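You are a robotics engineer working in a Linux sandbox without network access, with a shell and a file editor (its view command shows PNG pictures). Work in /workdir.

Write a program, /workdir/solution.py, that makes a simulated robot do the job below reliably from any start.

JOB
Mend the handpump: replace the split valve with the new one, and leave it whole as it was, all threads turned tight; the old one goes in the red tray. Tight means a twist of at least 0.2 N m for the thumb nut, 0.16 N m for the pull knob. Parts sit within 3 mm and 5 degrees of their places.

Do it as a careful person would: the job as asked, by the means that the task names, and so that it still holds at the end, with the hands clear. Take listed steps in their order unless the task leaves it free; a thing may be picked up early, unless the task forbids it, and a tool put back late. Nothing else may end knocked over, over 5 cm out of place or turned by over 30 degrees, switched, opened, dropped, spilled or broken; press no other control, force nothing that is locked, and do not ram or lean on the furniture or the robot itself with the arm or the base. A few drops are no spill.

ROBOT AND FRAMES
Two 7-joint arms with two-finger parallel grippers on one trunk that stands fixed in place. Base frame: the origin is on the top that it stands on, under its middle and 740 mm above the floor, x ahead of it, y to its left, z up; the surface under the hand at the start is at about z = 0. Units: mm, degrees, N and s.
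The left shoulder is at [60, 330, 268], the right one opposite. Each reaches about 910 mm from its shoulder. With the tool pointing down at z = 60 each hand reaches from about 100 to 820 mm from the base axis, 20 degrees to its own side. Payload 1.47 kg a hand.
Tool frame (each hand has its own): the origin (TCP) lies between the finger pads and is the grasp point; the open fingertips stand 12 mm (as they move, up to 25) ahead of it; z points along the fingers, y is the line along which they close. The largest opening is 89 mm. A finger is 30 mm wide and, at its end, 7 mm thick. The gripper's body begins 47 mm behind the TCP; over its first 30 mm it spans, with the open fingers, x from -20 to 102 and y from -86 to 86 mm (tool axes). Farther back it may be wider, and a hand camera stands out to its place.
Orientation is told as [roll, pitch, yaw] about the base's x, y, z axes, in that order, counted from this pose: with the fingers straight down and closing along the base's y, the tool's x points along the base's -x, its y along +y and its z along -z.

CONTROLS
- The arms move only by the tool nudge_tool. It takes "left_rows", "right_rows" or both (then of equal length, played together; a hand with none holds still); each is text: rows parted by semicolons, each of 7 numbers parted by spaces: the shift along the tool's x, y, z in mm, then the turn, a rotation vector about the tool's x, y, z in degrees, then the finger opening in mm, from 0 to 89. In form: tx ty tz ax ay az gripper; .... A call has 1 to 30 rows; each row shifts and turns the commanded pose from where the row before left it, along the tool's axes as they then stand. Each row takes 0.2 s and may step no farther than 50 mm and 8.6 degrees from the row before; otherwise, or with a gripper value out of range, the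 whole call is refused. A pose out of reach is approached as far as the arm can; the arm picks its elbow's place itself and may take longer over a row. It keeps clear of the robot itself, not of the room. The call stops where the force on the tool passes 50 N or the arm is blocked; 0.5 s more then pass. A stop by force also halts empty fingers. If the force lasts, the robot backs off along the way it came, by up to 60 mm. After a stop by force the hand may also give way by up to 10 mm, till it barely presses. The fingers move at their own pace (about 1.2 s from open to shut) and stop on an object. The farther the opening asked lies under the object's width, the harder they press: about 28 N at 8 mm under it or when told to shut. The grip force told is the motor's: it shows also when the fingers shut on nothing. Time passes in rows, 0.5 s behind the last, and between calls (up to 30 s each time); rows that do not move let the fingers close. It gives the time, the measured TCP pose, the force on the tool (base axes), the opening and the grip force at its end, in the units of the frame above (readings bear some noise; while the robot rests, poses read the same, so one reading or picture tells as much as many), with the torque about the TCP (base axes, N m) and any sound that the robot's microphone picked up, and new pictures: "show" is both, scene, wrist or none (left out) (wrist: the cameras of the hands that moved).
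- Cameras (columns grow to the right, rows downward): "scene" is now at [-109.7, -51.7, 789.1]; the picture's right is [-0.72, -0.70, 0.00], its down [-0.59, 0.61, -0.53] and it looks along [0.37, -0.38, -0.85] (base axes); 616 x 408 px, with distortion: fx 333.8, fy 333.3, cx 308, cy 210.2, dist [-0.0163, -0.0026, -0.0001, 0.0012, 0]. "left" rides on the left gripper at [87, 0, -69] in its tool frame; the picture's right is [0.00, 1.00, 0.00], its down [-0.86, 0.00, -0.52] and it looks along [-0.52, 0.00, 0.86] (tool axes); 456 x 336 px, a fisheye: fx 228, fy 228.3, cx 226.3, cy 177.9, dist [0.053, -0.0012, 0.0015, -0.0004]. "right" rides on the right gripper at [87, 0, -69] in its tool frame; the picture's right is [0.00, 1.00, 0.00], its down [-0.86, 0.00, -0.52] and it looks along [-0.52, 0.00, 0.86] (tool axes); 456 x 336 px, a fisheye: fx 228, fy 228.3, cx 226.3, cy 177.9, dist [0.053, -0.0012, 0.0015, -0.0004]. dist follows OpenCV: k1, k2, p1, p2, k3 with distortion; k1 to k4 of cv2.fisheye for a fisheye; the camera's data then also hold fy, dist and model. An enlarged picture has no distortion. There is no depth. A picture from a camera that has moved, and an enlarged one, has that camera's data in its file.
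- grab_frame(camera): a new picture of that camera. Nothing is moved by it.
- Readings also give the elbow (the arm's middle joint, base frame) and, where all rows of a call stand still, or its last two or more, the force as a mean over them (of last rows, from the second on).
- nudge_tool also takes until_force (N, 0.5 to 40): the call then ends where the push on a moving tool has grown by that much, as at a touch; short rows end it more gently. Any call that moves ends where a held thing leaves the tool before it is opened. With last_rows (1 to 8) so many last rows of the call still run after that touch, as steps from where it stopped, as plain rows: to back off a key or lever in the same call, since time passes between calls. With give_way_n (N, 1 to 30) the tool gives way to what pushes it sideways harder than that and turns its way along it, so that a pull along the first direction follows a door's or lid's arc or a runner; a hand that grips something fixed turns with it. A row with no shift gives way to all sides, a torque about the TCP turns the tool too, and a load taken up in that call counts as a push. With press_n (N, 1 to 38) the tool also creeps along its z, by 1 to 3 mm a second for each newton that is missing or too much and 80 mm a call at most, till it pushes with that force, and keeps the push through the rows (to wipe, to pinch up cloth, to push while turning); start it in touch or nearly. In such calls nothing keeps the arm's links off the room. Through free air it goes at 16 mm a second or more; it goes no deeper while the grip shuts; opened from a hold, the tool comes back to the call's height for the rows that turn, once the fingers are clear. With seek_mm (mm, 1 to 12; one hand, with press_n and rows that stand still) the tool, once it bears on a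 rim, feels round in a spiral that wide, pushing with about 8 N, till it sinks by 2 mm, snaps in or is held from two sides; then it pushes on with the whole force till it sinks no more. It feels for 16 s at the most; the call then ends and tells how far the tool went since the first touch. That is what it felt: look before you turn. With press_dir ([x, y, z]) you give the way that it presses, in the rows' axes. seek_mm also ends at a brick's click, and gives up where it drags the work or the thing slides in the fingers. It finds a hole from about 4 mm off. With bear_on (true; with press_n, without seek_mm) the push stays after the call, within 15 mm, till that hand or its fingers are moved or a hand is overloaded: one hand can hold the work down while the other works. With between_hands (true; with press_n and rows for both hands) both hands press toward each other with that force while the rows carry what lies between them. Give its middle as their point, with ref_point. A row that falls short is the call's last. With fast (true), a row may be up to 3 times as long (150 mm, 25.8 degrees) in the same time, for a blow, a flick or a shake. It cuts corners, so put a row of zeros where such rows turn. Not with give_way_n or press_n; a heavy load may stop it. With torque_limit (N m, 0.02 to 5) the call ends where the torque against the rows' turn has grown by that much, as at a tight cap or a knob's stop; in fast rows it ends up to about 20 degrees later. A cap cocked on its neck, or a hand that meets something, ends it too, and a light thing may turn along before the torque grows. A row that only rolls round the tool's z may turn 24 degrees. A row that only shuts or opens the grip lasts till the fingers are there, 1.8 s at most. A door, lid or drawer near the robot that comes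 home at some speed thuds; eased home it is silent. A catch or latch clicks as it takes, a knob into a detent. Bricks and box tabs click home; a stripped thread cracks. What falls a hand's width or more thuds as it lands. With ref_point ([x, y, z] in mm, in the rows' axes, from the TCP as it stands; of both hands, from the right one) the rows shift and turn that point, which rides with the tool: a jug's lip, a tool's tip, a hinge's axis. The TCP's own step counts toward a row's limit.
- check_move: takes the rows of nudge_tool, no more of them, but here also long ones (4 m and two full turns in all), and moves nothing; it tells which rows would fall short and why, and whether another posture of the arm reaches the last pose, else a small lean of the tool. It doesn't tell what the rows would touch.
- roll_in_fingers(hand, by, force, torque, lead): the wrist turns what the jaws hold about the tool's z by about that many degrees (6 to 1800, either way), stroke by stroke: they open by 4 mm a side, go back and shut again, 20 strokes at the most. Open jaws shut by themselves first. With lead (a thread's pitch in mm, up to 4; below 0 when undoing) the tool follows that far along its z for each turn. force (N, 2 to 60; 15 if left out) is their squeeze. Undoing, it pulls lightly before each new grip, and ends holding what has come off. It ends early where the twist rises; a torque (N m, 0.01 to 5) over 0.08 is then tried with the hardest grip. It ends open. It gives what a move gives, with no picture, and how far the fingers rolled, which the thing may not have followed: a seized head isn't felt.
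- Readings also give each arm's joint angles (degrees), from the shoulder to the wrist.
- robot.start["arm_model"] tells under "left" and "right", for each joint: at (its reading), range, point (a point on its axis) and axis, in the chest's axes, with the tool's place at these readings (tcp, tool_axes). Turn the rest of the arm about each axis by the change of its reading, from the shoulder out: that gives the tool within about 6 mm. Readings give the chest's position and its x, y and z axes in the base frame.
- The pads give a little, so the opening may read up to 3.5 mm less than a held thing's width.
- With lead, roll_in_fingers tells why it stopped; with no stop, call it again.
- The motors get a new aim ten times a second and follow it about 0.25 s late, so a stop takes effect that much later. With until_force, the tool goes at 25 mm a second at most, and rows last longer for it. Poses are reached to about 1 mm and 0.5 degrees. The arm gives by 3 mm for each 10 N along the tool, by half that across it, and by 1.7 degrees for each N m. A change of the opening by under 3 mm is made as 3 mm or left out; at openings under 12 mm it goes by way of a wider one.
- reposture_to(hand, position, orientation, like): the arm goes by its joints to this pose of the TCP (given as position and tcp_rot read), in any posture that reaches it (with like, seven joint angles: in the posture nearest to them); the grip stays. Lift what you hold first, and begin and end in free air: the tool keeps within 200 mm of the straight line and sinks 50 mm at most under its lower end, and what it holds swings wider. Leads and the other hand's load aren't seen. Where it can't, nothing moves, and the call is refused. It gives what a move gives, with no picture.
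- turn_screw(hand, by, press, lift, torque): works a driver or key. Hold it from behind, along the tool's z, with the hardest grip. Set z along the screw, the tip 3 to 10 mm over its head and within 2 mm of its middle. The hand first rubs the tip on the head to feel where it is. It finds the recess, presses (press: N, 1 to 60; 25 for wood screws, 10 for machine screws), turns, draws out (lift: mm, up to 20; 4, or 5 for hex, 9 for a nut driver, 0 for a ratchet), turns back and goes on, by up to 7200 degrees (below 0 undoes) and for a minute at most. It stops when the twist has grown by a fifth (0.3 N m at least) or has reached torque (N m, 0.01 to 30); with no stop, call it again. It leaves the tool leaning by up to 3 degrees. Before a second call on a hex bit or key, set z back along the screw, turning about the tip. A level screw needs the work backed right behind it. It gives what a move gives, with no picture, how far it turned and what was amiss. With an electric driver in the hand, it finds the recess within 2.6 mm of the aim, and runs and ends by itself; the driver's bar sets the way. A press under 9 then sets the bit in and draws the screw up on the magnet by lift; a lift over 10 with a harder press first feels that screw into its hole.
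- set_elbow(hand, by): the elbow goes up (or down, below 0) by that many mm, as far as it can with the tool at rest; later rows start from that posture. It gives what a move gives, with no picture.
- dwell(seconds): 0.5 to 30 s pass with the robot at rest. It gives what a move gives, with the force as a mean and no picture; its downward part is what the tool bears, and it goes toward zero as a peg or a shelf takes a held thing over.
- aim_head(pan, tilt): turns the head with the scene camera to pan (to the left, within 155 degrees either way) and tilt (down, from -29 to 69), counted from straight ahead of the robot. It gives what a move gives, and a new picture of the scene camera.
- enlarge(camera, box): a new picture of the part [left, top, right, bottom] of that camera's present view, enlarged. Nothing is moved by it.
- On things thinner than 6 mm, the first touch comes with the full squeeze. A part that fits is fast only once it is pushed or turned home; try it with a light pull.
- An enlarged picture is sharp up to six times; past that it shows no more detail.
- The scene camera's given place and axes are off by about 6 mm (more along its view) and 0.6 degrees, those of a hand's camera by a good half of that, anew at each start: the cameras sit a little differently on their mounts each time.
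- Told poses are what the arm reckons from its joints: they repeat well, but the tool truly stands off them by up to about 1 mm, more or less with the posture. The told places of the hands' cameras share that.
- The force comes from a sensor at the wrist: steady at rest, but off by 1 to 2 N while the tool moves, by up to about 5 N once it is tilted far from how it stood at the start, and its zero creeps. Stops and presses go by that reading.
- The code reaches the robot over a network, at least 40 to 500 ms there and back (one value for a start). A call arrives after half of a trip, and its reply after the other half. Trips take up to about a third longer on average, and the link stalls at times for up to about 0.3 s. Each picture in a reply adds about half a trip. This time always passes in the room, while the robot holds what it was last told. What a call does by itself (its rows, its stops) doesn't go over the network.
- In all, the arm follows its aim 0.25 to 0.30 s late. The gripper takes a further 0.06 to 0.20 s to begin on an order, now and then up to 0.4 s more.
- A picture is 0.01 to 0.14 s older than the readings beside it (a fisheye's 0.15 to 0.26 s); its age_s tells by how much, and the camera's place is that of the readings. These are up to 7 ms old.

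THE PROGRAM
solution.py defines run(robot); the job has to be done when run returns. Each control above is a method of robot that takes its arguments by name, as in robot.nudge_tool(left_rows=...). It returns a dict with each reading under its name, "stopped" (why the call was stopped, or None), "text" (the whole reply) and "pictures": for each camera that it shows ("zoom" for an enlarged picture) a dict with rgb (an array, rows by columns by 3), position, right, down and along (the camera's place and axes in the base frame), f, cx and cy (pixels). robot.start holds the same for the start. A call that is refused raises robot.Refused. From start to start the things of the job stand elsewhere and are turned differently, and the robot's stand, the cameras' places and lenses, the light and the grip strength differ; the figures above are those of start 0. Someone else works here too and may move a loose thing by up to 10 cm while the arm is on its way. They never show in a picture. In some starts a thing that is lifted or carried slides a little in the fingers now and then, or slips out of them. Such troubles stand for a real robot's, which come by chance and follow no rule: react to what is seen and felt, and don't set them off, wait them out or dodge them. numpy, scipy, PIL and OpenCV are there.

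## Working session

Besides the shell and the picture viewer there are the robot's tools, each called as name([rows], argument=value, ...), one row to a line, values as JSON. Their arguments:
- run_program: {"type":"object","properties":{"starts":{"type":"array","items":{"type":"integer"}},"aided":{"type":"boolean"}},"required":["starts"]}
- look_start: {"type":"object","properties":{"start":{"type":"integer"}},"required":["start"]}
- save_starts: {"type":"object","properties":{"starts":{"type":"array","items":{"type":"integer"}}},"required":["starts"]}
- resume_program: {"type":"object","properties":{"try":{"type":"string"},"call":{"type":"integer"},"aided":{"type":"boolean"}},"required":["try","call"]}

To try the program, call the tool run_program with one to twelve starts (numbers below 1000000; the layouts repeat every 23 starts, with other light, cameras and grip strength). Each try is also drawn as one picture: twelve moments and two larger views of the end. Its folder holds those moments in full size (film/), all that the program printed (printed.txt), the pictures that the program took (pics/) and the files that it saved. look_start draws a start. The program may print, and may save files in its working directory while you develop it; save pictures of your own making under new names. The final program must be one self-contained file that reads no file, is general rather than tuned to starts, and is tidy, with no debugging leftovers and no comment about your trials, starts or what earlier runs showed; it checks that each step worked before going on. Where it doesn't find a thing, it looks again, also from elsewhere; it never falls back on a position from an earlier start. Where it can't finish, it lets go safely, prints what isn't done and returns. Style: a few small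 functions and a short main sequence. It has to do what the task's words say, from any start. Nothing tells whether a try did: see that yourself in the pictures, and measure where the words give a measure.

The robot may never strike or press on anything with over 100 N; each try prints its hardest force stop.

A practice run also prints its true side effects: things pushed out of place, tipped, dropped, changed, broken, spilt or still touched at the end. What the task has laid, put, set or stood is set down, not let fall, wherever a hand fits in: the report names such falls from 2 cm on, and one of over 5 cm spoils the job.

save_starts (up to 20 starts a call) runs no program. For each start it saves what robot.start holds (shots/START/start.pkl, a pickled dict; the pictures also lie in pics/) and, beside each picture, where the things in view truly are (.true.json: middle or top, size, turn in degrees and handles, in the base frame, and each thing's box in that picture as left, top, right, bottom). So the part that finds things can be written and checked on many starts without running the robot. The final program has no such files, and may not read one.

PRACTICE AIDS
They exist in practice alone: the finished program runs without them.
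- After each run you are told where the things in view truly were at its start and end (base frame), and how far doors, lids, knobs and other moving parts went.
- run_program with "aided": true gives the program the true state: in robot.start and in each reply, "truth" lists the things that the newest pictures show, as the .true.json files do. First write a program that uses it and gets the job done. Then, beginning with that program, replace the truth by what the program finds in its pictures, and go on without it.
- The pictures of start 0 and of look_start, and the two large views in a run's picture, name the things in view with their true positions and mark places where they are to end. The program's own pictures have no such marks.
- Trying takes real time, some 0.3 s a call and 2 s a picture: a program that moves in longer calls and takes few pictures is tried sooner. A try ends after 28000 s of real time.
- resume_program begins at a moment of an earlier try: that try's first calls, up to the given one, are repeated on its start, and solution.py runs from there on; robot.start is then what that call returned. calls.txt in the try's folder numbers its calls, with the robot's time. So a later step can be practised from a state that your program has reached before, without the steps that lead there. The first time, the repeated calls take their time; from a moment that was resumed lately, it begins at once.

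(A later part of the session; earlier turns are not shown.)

View /workdir/view/a.png

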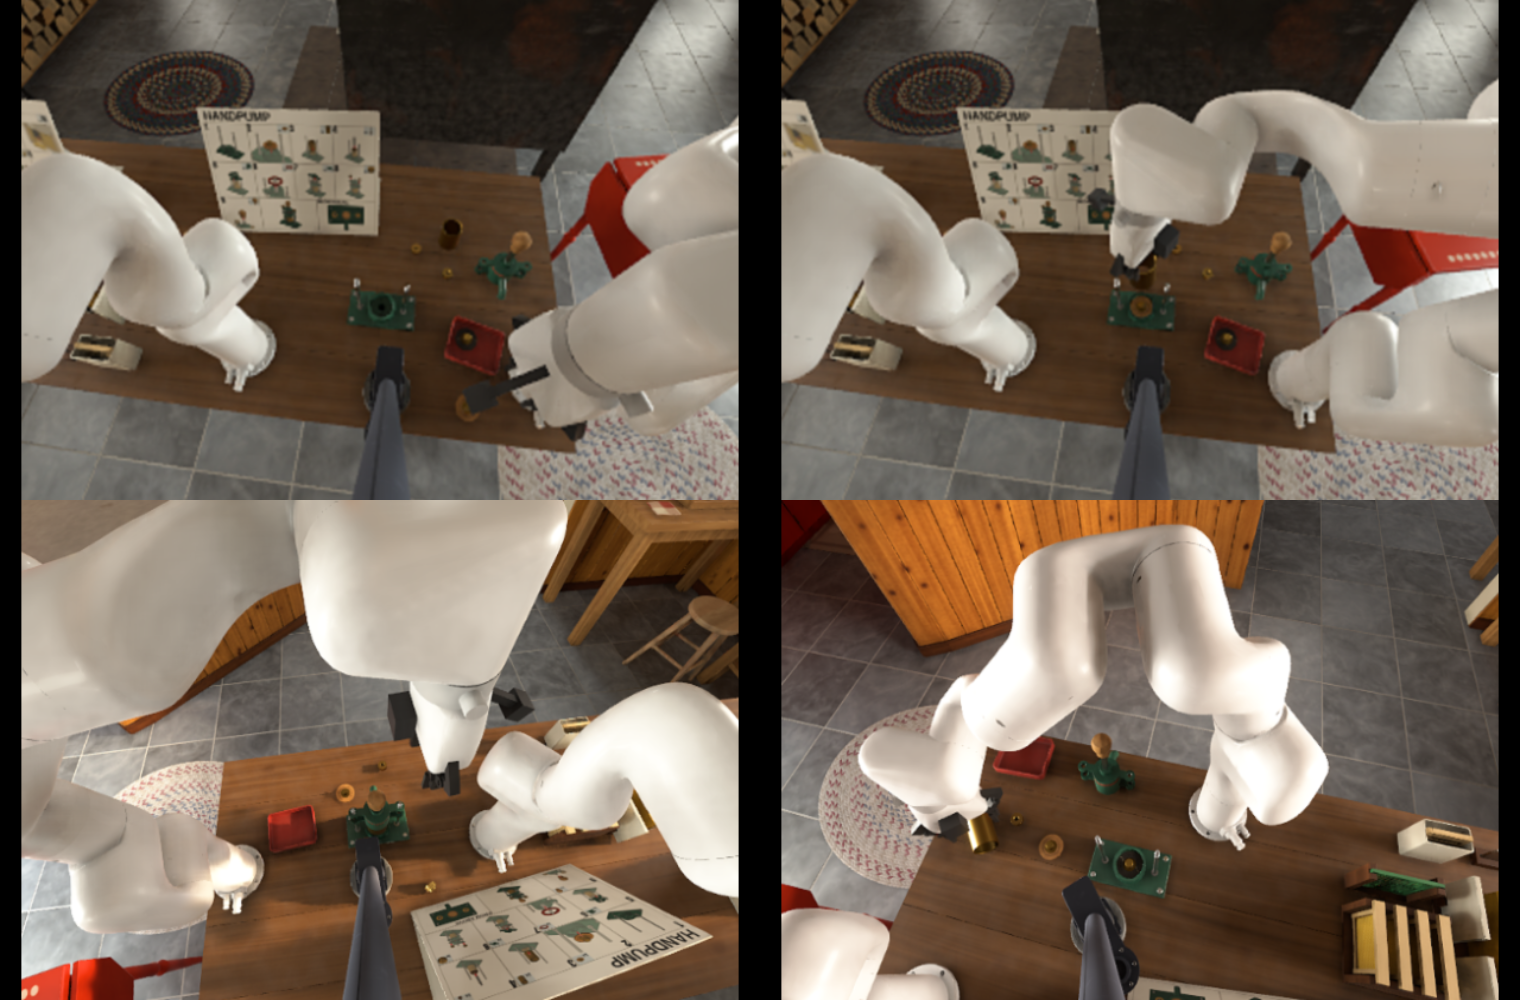

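```bash
cd /workdir && wc -l src/*.py && cat src/a_motion.py
```

```text
  205 src/a_motion.py
  177 src/b_camera.py
  100 src/c_bench.py
  523 src/d_job.py
 1005 total
"""Mend the handpump: open it, swap the split valve for the new one, close it and tighten its threads."""
from contextlib import suppress
from dataclasses import dataclass

import cv2
import numpy as np
from scipy import ndimage, optimize, signal
from scipy.spatial.transform import Rotation

# The pump, in mm. Its two tie rods lie on a line through its axis; heights are above the table.
ROD_SPAN, ROD_TOP, PITCH = 52, 166, 1.25
THREAD_START, NUT_HOME = 154.5, 147
HEAD_RISE, EAR_TOP = 46.5, 21
NUT_TWIST, KNOB_TWIST, SWEEP = 0.3, 0.24, 40

# Colours as (redness, blueness, brightness) relative to the table's wood, each with its leeway.
GREEN = (-0.63, 0.15, -0.3), (0.15, 0.25, 0.7)
RED = (0.6, 0.2, -0.1), (0.2, 0.2, 0.6)
BRASS = (0, -0.7, 0), (0.25, 0.3, 4)

# The hand as discs: offset toward its camera, along its jaws and toward the arm's base; radius; height over the TCP.
HAND = [(0, 0, 0, 34, -26), (0, 55, 0, 26, 20), (0, -55, 0, 26, 20), (0, 0, 0, 60, 42), (92, 0, 0, 20, 47),
        (-45, 0, 0, 30, 80), (0, 0, 76, 55, 185), (0, 0, 160, 55, 210)]
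TIPPED_HAND = [(-40, 50, 0, 40, -15), (-40, -50, 0, 40, -15), (-110, 0, 0, 55, -15), (-200, 0, 0, 55, 30), (-270, 0, 0, 60, 70)]
GIVE = np.array([0.15, 0.15, 0.3])  # mm by which the arm gives for each newton
XS, YS, TALL = np.arange(-300, 750, 4.0), np.arange(-800, 800, 4.0), 280


class Trouble(Exception):
    """A step did not work."""


def require(condition, complaint):
    if not condition:
        raise Trouble(complaint)


def wrap(angle):
    return (angle + 180) % 360 - 180


def heading(angle):
    return np.stack([np.cos(np.radians(angle)), np.sin(np.radians(angle))], -1)


def bearing(vector):
    return np.degrees(np.arctan2(vector[..., 1], vector[..., 0]))


def apart(a, b):
    return np.linalg.norm(np.asarray(a)[..., :2] - np.asarray(b)[..., :2], axis=-1)


def at_height(pose, z):
    return np.r_[pose[:2], z, pose[3]]


def tool_axes(roll, pitch, yaw):
    return Rotation.from_euler("xyz", [roll, pitch, yaw], degrees=True).as_matrix() @ np.diag([-1.0, 1.0, -1.0])


def eased(steps):
    """Fractions of a way of so many steps, with shorter ones at both ends."""
    count = int(np.ceil(steps))
    if count < 2:
        return np.ones(1)
    pace = np.r_[0.35, 0.7, np.ones(count - 2), 0.7, 0.35]
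    return np.cumsum(pace) / pace.sum()


# ---------------------------------------------------------------- moving

class Arm:
    """One arm with its tool pointing down. A pose is (x, y, z, yaw)."""

    def __init__(self, robot, side):
        self.robot, self.side = robot, side
        model = robot.start["arm_model"][side]
        self.base, self.roll_sense = np.array(model["point"][0][:2]), np.sign(model["axis"][6][2])
        self.note(robot.start)
        self.sync()
        self.grip, self.pitch = 89, 0

    def note(self, reply):
        def read(name):
            return np.array(reply[f"{self.side}_{name}"], float)
        self.pose = np.r_[read("position"), read("tcp_rot")[2]]
        self.lean = read("tcp_rot")[:2]
        self.force = np.array(reply.get(f"{self.side}_mean force", read("contact_force")), float)
        self.twist, self.width, self.joints = read("ft_torque")[2], float(read("width")), read("joint angles")
        return reply

    def sync(self):
        self.aim, self.aim_lean = self.pose.copy(), self.lean.copy()

    def wrist_angle(self, pose):
        """0 where the hand's camera faces away from the arm's base."""
        return wrap(pose[..., 3] - bearing(pose[..., :2] - self.base) - 180)

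    def facing(self, xy, z, wrist):
        return np.r_[xy[:2], z, bearing(xy[:2] - self.base) + 180 + wrist]

    def rows(self, poses, grips):
        """The rows that lead the commanded pose through these poses, as a call's argument."""
        rows, place, axes = [], self.aim[:3], tool_axes(*self.aim_lean, self.aim[3])
        for pose, grip in zip(poses, grips):
            goal = tool_axes(0, self.pitch, pose[3])
            turn = Rotation.from_matrix(axes.T @ goal).as_rotvec(degrees=True)
            rows.append(" ".join(f"{v:.3f}" for v in (*axes.T @ (pose[:3] - place), *turn, grip)))
            place, axes = pose[:3], goal
        return {f"{self.side}_rows": "; ".join(rows)}

    def play(self, poses, grips=None, **options):
        """Run through the poses; tells whether a touch or twist asked for in the options ended it."""
        poses = np.array(poses, float)
        grips = np.broadcast_to(self.grip if grips is None else grips, len(poses))
        for i in range(0, len(poses), 30):
            part = poses[i:i + 30]
            reply = self.note(self.robot.nudge_tool(**self.rows(part, grips[i:i + 30]), **options))
            self.aim, self.aim_lean, self.grip = part[-1].copy(), np.r_[0, self.pitch], grips[i:i + 30][-1]
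            if reply["stopped"] or "out of reach" in reply["text"] or np.linalg.norm(self.pose[:3] - self.aim[:3]) > 8:
                self.sync()
                why = reply["stopped"] or "out of reach"
                require(options and reply["stopped"] and "left the tool" not in why, f"the arm was stopped: {why}")
                return True
        return False

    def line(self, goal, step):
        """Poses along a straight line, which starts and ends gently."""
        change = np.r_[goal[:3] - self.aim[:3], wrap(goal[3] - self.aim[3])]
        return self.aim + np.outer(eased(max(np.linalg.norm(change[:3]) / step, abs(change[3]) / 8)), change)

    def arc(self, stops, step):
        """Poses that lead round the arm's base through the stops, the wrist staying within its range."""
        polar = np.array([[apart(pose, self.base), bearing(pose[:2] - self.base), pose[2], self.wrist_angle(pose)]
                          for pose in (self.aim, *stops)])
        roll = self.joints[6] * self.roll_sense
        polar[0, 3] = roll + wrap(polar[0, 3] - roll)
        legs = []
        for start, change in zip(polar, np.diff(polar, axis=0)):
            length = np.linalg.norm([change[0], np.radians(change[1]) * (start[0] + max(change[0], 0)), change[2]])
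            legs.append(start + np.outer(eased(max(length / step, abs(change[1] + change[3]) / 8)), change))
        radius, angle, z, wrist = np.vstack(legs).T
        return np.c_[self.base + radius[:, None] * heading(angle), z, angle + 180 + wrist]

    def fly(self, poses):
        """Run through free air, where the readings tell how far the commanded pose has drifted."""
        self.play(poses)
        self.aim[:3] += 0.5 * (self.pose[:3] - self.aim[:3])
        self.aim[3] += 0.5 * wrap(self.pose[3] - self.aim[3])
        self.aim_lean = 0.5 * (self.aim_lean + self.lean)

    def swing_out(self, radius, angle):
        if self.aim[2] < 400:
            self.level(400)
        self.fly(self.arc([self.facing(self.base + radius * heading(angle), 430, 0)], 45))

    def level(self, z, step=30):
        self.fly(self.line(at_height(self.aim, z), step))

    def centre(self, goal):
        for _ in range(4):
            self.fly(self.line(goal, 15))
            if apart(self.pose, goal) < 0.35:
                break

    def feel(self, goal, force, step=1.5):
        """Go straight toward the goal; tells whether something stopped the tool, twice in the same place."""
        touch = np.inf
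        while self.play(self.line(goal, step), until_force=force):
            if np.linalg.norm(self.pose[:3] - touch) < 0.6:
                return True
            touch = self.pose[:3]
        return False

    def seek(self):
        """Feel round for the hole that the held thing has missed."""
        self.note(self.robot.nudge_tool(**self.rows([self.aim] * 3, [self.grip] * 3), press_n=8, seek_mm=4))
        self.sync()

    def tip(self, pitch):
        """Tip the tool about the line of its jaws, camera up; it stays so in the moves that follow."""
        for self.pitch in np.linspace(self.lean[1], pitch, 11)[1:]:
            self.play([self.aim])

    def jaws(self, opening):
        self.play([self.aim] * 2, [self.grip, opening])

    def bears(self):
        """The steady downward pull on the tool."""
        self.play([self.aim] * 3)
        return -self.force[2]

    def raise_elbow(self):
        self.note(self.robot.set_elbow(hand=self.side, by=200))

    def tuck_elbow(self):
        """Close to its base the arm gets low only with the elbow swung to its left."""
        if self.joints[2] > -10:
            like = self.joints + (self.joints[2] + 30) * np.array([0.6, 0, -1, 0, -1, 0, 0.6])
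            self.note(self.robot.reposture_to(hand=self.side, position=self.aim[:3].tolist(),
                                              orientation=[0, 0, float(wrap(self.aim[3]))], like=like.tolist()))

    def reaches(self, poses):
        return "every row is in reach" in self.robot.check_move(**self.rows(poses, [self.grip] * len(poses)))["text"]
```

```bash
cd /workdir && cat src/b_camera.py src/c_bench.py
```

```text
# ---------------------------------------------------------------- pictures

def project(view, points):
    """Pixel (column, row) of points in the base frame; far outside the picture for points behind the camera."""
    x, y, z = np.moveaxis((points - view["position"]) @ np.array([view["right"], view["down"], view["along"]]).T, -1, 0)
    k = view.get("dist", np.zeros(5))
    if view.get("model") == "fisheye":
        radius = np.hypot(x, y) + 1e-9
        angle = np.arctan2(radius, z)
        scale = angle * np.polyval([k[3], k[2], k[1], k[0], 1], np.minimum(angle, 1.4) ** 2) / radius
        u, v = x * scale, y * scale
    else:
        u, v = x / np.maximum(z, 1e-3), y / np.maximum(z, 1e-3)
        square = np.minimum(u * u + v * v, 2)
        scale = np.polyval([k[4], k[1], k[0], 1], square)
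        u, v = (u * scale + 2 * k[2] * u * v + k[3] * (square + 2 * u * u),
                v * scale + 2 * k[3] * u * v + k[2] * (square + 2 * v * v))
    return np.stack([view["cx"] + view["f"] * u, view["cy"] + view.get("fy", view["f"]) * v], -1)


def tinted(picture):
    """The picture with its colours as (redness, blueness, brightness) relative to the table's wood."""
    view = dict(picture, position=np.array(picture["position"], float))
    red, green, blue = np.moveaxis(np.log(picture["rgb"].astype(np.float32) + 4), -1, 0)
    tint = np.dstack([red - green, blue - green, (red + green + blue) / 3])
    pixels = tint[::2, ::2].reshape(-1, 3)
    ahead = sample(view, tint, plane(np.arange(-20, 260, 5.0), np.arange(-220, 220, 5.0), 0)).reshape(-1, 3)
    warm = ahead[(ahead[:, 0] > 0.18) & (ahead[:, 0] < 0.75) & (ahead[:, 1] < -0.15)]
    wood = np.median(warm, 0) if len(warm) > 1000 else np.float32([0.35, -0.4, np.median(pixels[:, 2])])
    for reach in (0.12, 0.09, 0.07):
        near = np.hypot(*(pixels[:, :2] - wood[:2]).T) < reach
        if near.mean() > 0.01:
            wood = np.median(pixels[near], 0)
    view["tint"] = tint - wood
    return view


def sample(view, image, points):
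    """The image's values at points of the base frame, given as an array of rows and columns; NaN outside it."""
    where = project(view, points).astype(np.float32)
    return cv2.remap(image, where, None, cv2.INTER_LINEAR, borderMode=cv2.BORDER_CONSTANT, borderValue=(np.nan,) * 3)


def plane(xs, ys, z):
    return np.stack(np.broadcast_arrays(xs[:, None], ys[None, :], z), -1)


def bare_wood(view):
    """1 where the picture shows the bare table top."""
    red, blue, bright = np.moveaxis(cv2.GaussianBlur(view["tint"], (0, 0), 0.8), -1, 0)
    wood = (abs(red + 0.02) < 0.13) & (blue > -0.17) & (blue < 0.2) & (bright > -1.1) & (bright < 0.7)
    return ndimage.binary_opening(ndimage.binary_closing(wood), iterations=2).astype(np.float32)


def fused(views, xs, ys, z=5):
    """The colours of a level plane by the vote of the views. Grey, as of the robot in the way, has no vote."""
    colours = np.array([sample(view, view["tint"], plane(xs, ys, z)) for view in views])
    colours[(colours[..., 0] < -0.15) & (colours[..., 0] > -0.48) & (colours[..., 1] > 0.15)] = np.nan
    colours[:, np.isfinite(colours[..., 0]).sum(0) < min(2, len(views))] = (-0.35, 0.4, 0)
    return np.nanmedian(colours, 0)


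def likeness(colours, colour):
    """0 to 1: how near the colours are to this one, given with its leeway."""
    middle, leeway = np.array(colour)
    return np.exp(-0.5 * (((colours - middle) / leeway) ** 2).sum(-1))


def peak(scores, xs, ys):
    """The place of the highest score, between the cells, and that score."""
    i, j = np.unravel_index(np.argmax(scores), scores.shape)
    place = []
    for line, k, axis in ((scores[:, j], i, xs), (scores[i], j, ys)):
        before, top, after = line[np.clip([k - 1, k, k + 1], 0, len(line) - 1)]
        place.append(axis[k] + (axis[1] - axis[0]) * 0.5 * (after - before) / (2 * top - before - after + 1e-9))
    return np.array(place), scores[i, j]


def find_patch(image, xs, ys, size):
    """The rectangle of this size that stands out most in the image: place, turn, contrast."""
    reach = np.arange(-int(size[0] * 0.7 / (xs[1] - xs[0])) - 4, int(size[0] * 0.7 / (xs[1] - xs[0])) + 5) * (xs[1] - xs[0])
    offsets, best = plane(reach, reach, 0)[..., :2], (None, 0, -1)
    for turn in range(0, 180, 5):
        beyond = np.maximum(abs(offsets @ heading(turn)) - size[0] / 2, abs(offsets @ heading(turn + 90)) - size[1] / 2)
        inside, around = np.clip(0.5 - beyond / 5, 0, 1), np.clip(2 - abs(beyond - 10) / 5, 0, 1)
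        kernel = inside / inside.sum() - around / around.sum()
        place, score = peak(cv2.filter2D(image.astype(np.float32), -1, kernel, borderType=cv2.BORDER_CONSTANT), xs, ys)
        if score > best[2]:
            best = place, turn, score
    return best


def find_rings(view, guess, rings, reach, cell, taken=()):
    """Where level circles (radius, height and, if off the axis, x and y) best fit the view's edges, and how well (0 to 1)."""
    steps, total = int(reach / cell), 0
    for radius, z, *offset in rings:
        rim = int(radius / cell) + 3
        xs, ys = np.add.outer(guess[:2] + (offset or 0), np.arange(-steps - rim, steps + rim + 1) * cell)
        patch = sample(view, view["tint"], plane(xs, ys, z))
        along_x, along_y = np.nan_to_num(np.gradient(cv2.GaussianBlur(patch * (1.5, 1.5, 1), (0, 0), 1), axis=(0, 1)))
        edges = ((along_x + 1j * along_y) ** 2).sum(-1) / ((along_x ** 2 + along_y ** 2).sum(-1) + 0.04 ** 2)
        offset = np.add.outer(np.arange(-rim, rim + 1), 1j * np.arange(-rim, rim + 1))
        ring = np.exp(-0.5 * ((abs(offset) - radius / cell) / 0.8) ** 2)
        total += signal.fftconvolve(edges, ring * np.exp(-2j * np.angle(offset)) / ring.sum(), "valid").real
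    xs, ys = np.add.outer(guess[:2], np.arange(-steps, steps + 1) * cell)
    for place in taken:
        total[apart(plane(xs, ys, 0), place) < 20] = 0
    return peak(total / len(rings), xs, ys)


def remounted(view, mount, bias=0):
    """The view with its camera shifted and turned, in its own axes, by the six numbers of the mount."""
    axes = np.array([view["right"], view["down"], view["along"]])
    right, down, along = Rotation.from_rotvec(mount[3:], degrees=True).as_matrix() @ axes
    return dict(view, position=view["position"] + mount[:3] @ axes + bias, right=right, down=down, along=along)


def on_pump(pump, along, across=0):
    """A place given along the line of the pump's tie rods and across it; the pump is (x, y, yaw)."""
    return pump[:2] + along * heading(pump[2]) + across * heading(pump[2] + 90)


def fit_pump(views, pump):
    """The pump's place and the hand camera's mount, from its nuts and foot bolts seen from several sides."""
    nuts = [(along, 0, [(12.8, 163.6), (4.4, 164.2)]) for along in (-ROD_SPAN, ROD_SPAN)]
    bolts = [(along, across, [(5.3, 13.6)]) for along in (-69, 69) for across in (-31, 31)]
    fit = np.r_[pump, np.zeros(6)]

    def misfit(guess):
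        errors = [(project(remounted(view, guess[3:]), np.r_[on_pump(guess, along, across), z]) - pixel)
                  * (view["position"][2] - z) / view["f"] for view, along, across, z, pixel in seen]
        return np.r_[np.ravel(errors) / 0.4, guess[3:6] / 4, guess[6:] / 0.4]

    for marks, reach in ((nuts, 18), (nuts + bolts, 6), (nuts + bolts, 2.5)):
        seen = []
        for view in views:
            true_view = remounted(view, fit[3:])
            for along, across, rings in marks:
                place, score = find_rings(true_view, on_pump(fit, along, across), rings, reach, 0.4)
                if score > 0.5:
                    seen.append((view, along, across, rings[0][1], project(true_view, np.r_[place, rings[0][1]])))
        fit = optimize.least_squares(misfit, fit, loss="soft_l1").x
    require((abs(misfit(fit)[:-6]).reshape(-1, 2).max(1) < 3).sum() >= 7, "the pump's nuts and bolts are not seen")
    return fit[:3], fit[3:]


def spout_side(views, pump):
    """The pump's yaw, counted so that its spout points a quarter turn clockwise from it."""
    green = []
    for side in (-1, 1):
        spout = np.array([[np.r_[on_pump(pump, along, side * across), 118] for across in range(48, 70, 3)]
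                          for along in (-3, 0, 3)])
        seen = [likeness(sample(view, view["tint"], spout), GREEN).mean() for view in views]
        green.append(np.nansum(np.square(seen)))
    return pump[2] + 180 * np.argmax(green)


def valve_yaw(view, place):
    """A valve's yaw, told by the gap in the thin dark cut round its flap."""
    points = place[:2] + np.arange(15.5, 21.5, 0.25)[:, None, None] * heading(np.arange(360))
    bright = sample(view, view["tint"], np.dstack([points, np.full(points.shape[:2], place[2] + 4)]))[..., 2]
    cut = np.nan_to_num(np.minimum(bright[:-8], bright[8:]) - bright[4:-4]).max(0)
    cut = np.clip(cut / np.median(cut), 0.3, 0.6)
    return np.argmin(ndimage.gaussian_filter1d(cut, 30, mode="wrap")) - 90


def ear_holes(view, guess, z):
    """The middle and the yaw (x, y, yaw) of the hanging head, from the holes in its ears, under those of the guide plate."""
    pairs = [np.outer((-ROD_SPAN, ROD_SPAN), heading(guess[2] + turn)) for turn in range(-24, 25, 2)]
    fits = [find_rings(view, guess, [(5.25, z + up, *ear) for ear in ears for up in (0, 36.5)], 12, 1) for ears in pairs]
    best = np.argmax([score for _, score in fits])
    (first, second), scores = zip(*(find_rings(view, fits[best][0] + ear, [(5.25, z)], 3.5, 0.3) for ear in pairs[best]))
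    scale, camera = 2 * ROD_SPAN / apart(first, second), view["position"][:2]
    require(min(scores) > 0.35 and abs(scale - 1) < 0.05, "the holes in the head's ears are not seen")
    return np.r_[camera + ((first + second) / 2 - camera) * scale, guess[2] + wrap(bearing(second - first) - guess[2])]


# ---------------------------------------------------------------- the bench

@dataclass(eq=False)
class Thing:
    """Something on the table, as an upright cylinder; its place is the middle of its foot."""
    name: str
    radius: float
    height: float
    place: np.ndarray = None
    yaw: float = 0
    stalk: float = 0    # the height of a thin upper part


@dataclass(eq=False)
class Part(Thing):
    rings: tuple = ()   # round edges to know it by: radius, height over its foot
    hold: float = 0     # the TCP's height over its foot in the grip
    width: float = 0    # where it is gripped
    gap: float = 0      # the opening to take it and let it go
    grips: tuple = ()   # the tool's yaws, from the pump's, at which the hand fits there
    likeness: float = 0.5
    sweeps: tuple = ()  # further discs that must stay free while it is held
    seat: np.ndarray = None
    untouched: bool = False
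    home: float = None  # of a nut: the TCP's height with the fingertips on it, as it was found

    def poses(self, places, yaws):
        """The tool's poses that hold the part at these places, with these yaws."""
        x, y, z = np.transpose(places)
        return np.stack(np.broadcast_arrays(x, y, z + self.hold, yaws), -1)


def new_parts():
    between_rods = (33, -33, 147, -147)
    nuts = [Part(f"{which} thumb nut", 13, 17, rings=((12.8, 16.6), (4.4, 16.6)), hold=31, width=24.5, gap=33, grips=(0, 180))
            for which in ("first", "second")]
    head = Part("head", 75, 75, stalk=177, rings=((20, 164), (18, 171), (16, 174)), hold=165, width=39.5, gap=60, grips=(90, -90), likeness=0.3)
    barrel = Part("barrel", 27, 68, rings=((26, 68), (23, 68)), hold=76, width=51.5, gap=68, grips=between_rods,
                  likeness=0.65)
    fallen = Part("fallen barrel", 43, 52, hold=40, width=51.5, gap=77, grips=(0, 180), sweeps=TIPPED_HAND)
    valves = [Part(f"{which} valve", 26, 19, rings=((26, 4), (13, 8), (8, 19)), hold=35, width=16, gap=26, grips=between_rods)
              for which in ("split", "new")]
    return nuts, head, barrel, fallen, *valves


class Bench:
    """A map of the table top. What is neither bare wood nor a known thing counts as tall."""

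    def __init__(self, views):
        self.cells, self.colours, self.things = plane(XS, YS, 0), fused(views, XS, YS), []
        votes = sum((sample(view, bare_wood(view), self.cells) > 0.5) * 1 for view in views)
        wood = ndimage.binary_opening(votes >= 2, iterations=3)
        patches = ndimage.label(wood)[0]
        table = patches == np.argmax(np.bincount(patches[wood]))
        self.top = cv2.fillConvexPoly(table * np.uint8(0), cv2.convexHull(cv2.findNonZero(table * np.uint8(1))), 1) > 0
        self.bare = ndimage.binary_opening(table & (votes >= 3), iterations=3)
        self.to_edge = 4 * ndimage.distance_transform_edt(self.bare)

    def near_wood(self, reach):
        return self.top & (4 * ndimage.distance_transform_edt(~self.bare) < reach)

    def find(self, colour, size):
        """The likeliest place and turn of an oblong thing of this colour and size."""
        place, turn, _ = find_patch(likeness(self.colours, colour) * self.near_wood(size[1] / 2 + 20), XS, YS, size)
        return np.r_[place, 0], turn

    def find_valve(self, pump, ruled_out):
        """The likeliest place of the new valve: a disc that is yellower and lighter than the table on all its sides."""
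        red, blue, bright = np.moveaxis(self.colours, -1, 0)
        ring = np.uint8(abs(np.hypot(*np.mgrid[-10:11, -10:11]) - 9.5) < 0.5)
        scores = np.min([cv2.GaussianBlur(image, (0, 0), 2.7) - cv2.dilate(cv2.GaussianBlur(image, (0, 0), 1.2), ring)
                         for image in (-blue - abs(red), bright - blue - abs(red))], 0)
        scores *= self.near_wood(46) * np.exp(-(apart(self.cells, pump + (100, 0, 0)) / 500) ** 2)
        for place, radius in ruled_out:
            scores[apart(self.cells, place) < radius] = 0
        return np.r_[peak(scores, XS, YS)[0], 0]

    def mark_tall(self, known):
        unknown = self.top & ~self.bare
        for place, radius in known:
            unknown &= apart(self.cells, place) > radius
        self.to_tall = 4 * ndimage.distance_transform_edt(~ndimage.binary_opening(unknown, iterations=5))

    @staticmethod
    def at(image, xy):
        return ndimage.map_coordinates(image, [(xy[..., 0] - XS[0]) / 4, (xy[..., 1] - YS[0]) / 4], order=0, mode="nearest")

    def room(self, poses, base, load=None, skip=()):
        """For each pose, the least gap that the hand and its load leave to what stands on the table."""
        discs = np.array(HAND + ([(0, 0, 0, load.radius, -load.hold), *load.sweeps] if load else [])).T[..., None]
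        directions = heading(poses[:, 3] + 180), heading(poses[:, 3] + 90), heading(bearing(base - poses[:, :2]))
        middle = poses[:, :2] + sum(offset[..., None] * direction for offset, direction in zip(discs, directions))
        radius, bottom = discs[3], poses[:, 2] + discs[4]
        gaps = [np.maximum(self.at(self.to_tall, middle) - radius, bottom - TALL)]
        gaps += [np.maximum(apart(middle, thing.place) - girth - radius, bottom - thing.place[2] - height)
                 for thing in self.things if thing is not load and thing not in skip
                 for girth, height in ((thing.radius, thing.height), (min(thing.radius, 25), thing.stalk))]
        return np.min(gaps, (0, 1))
```

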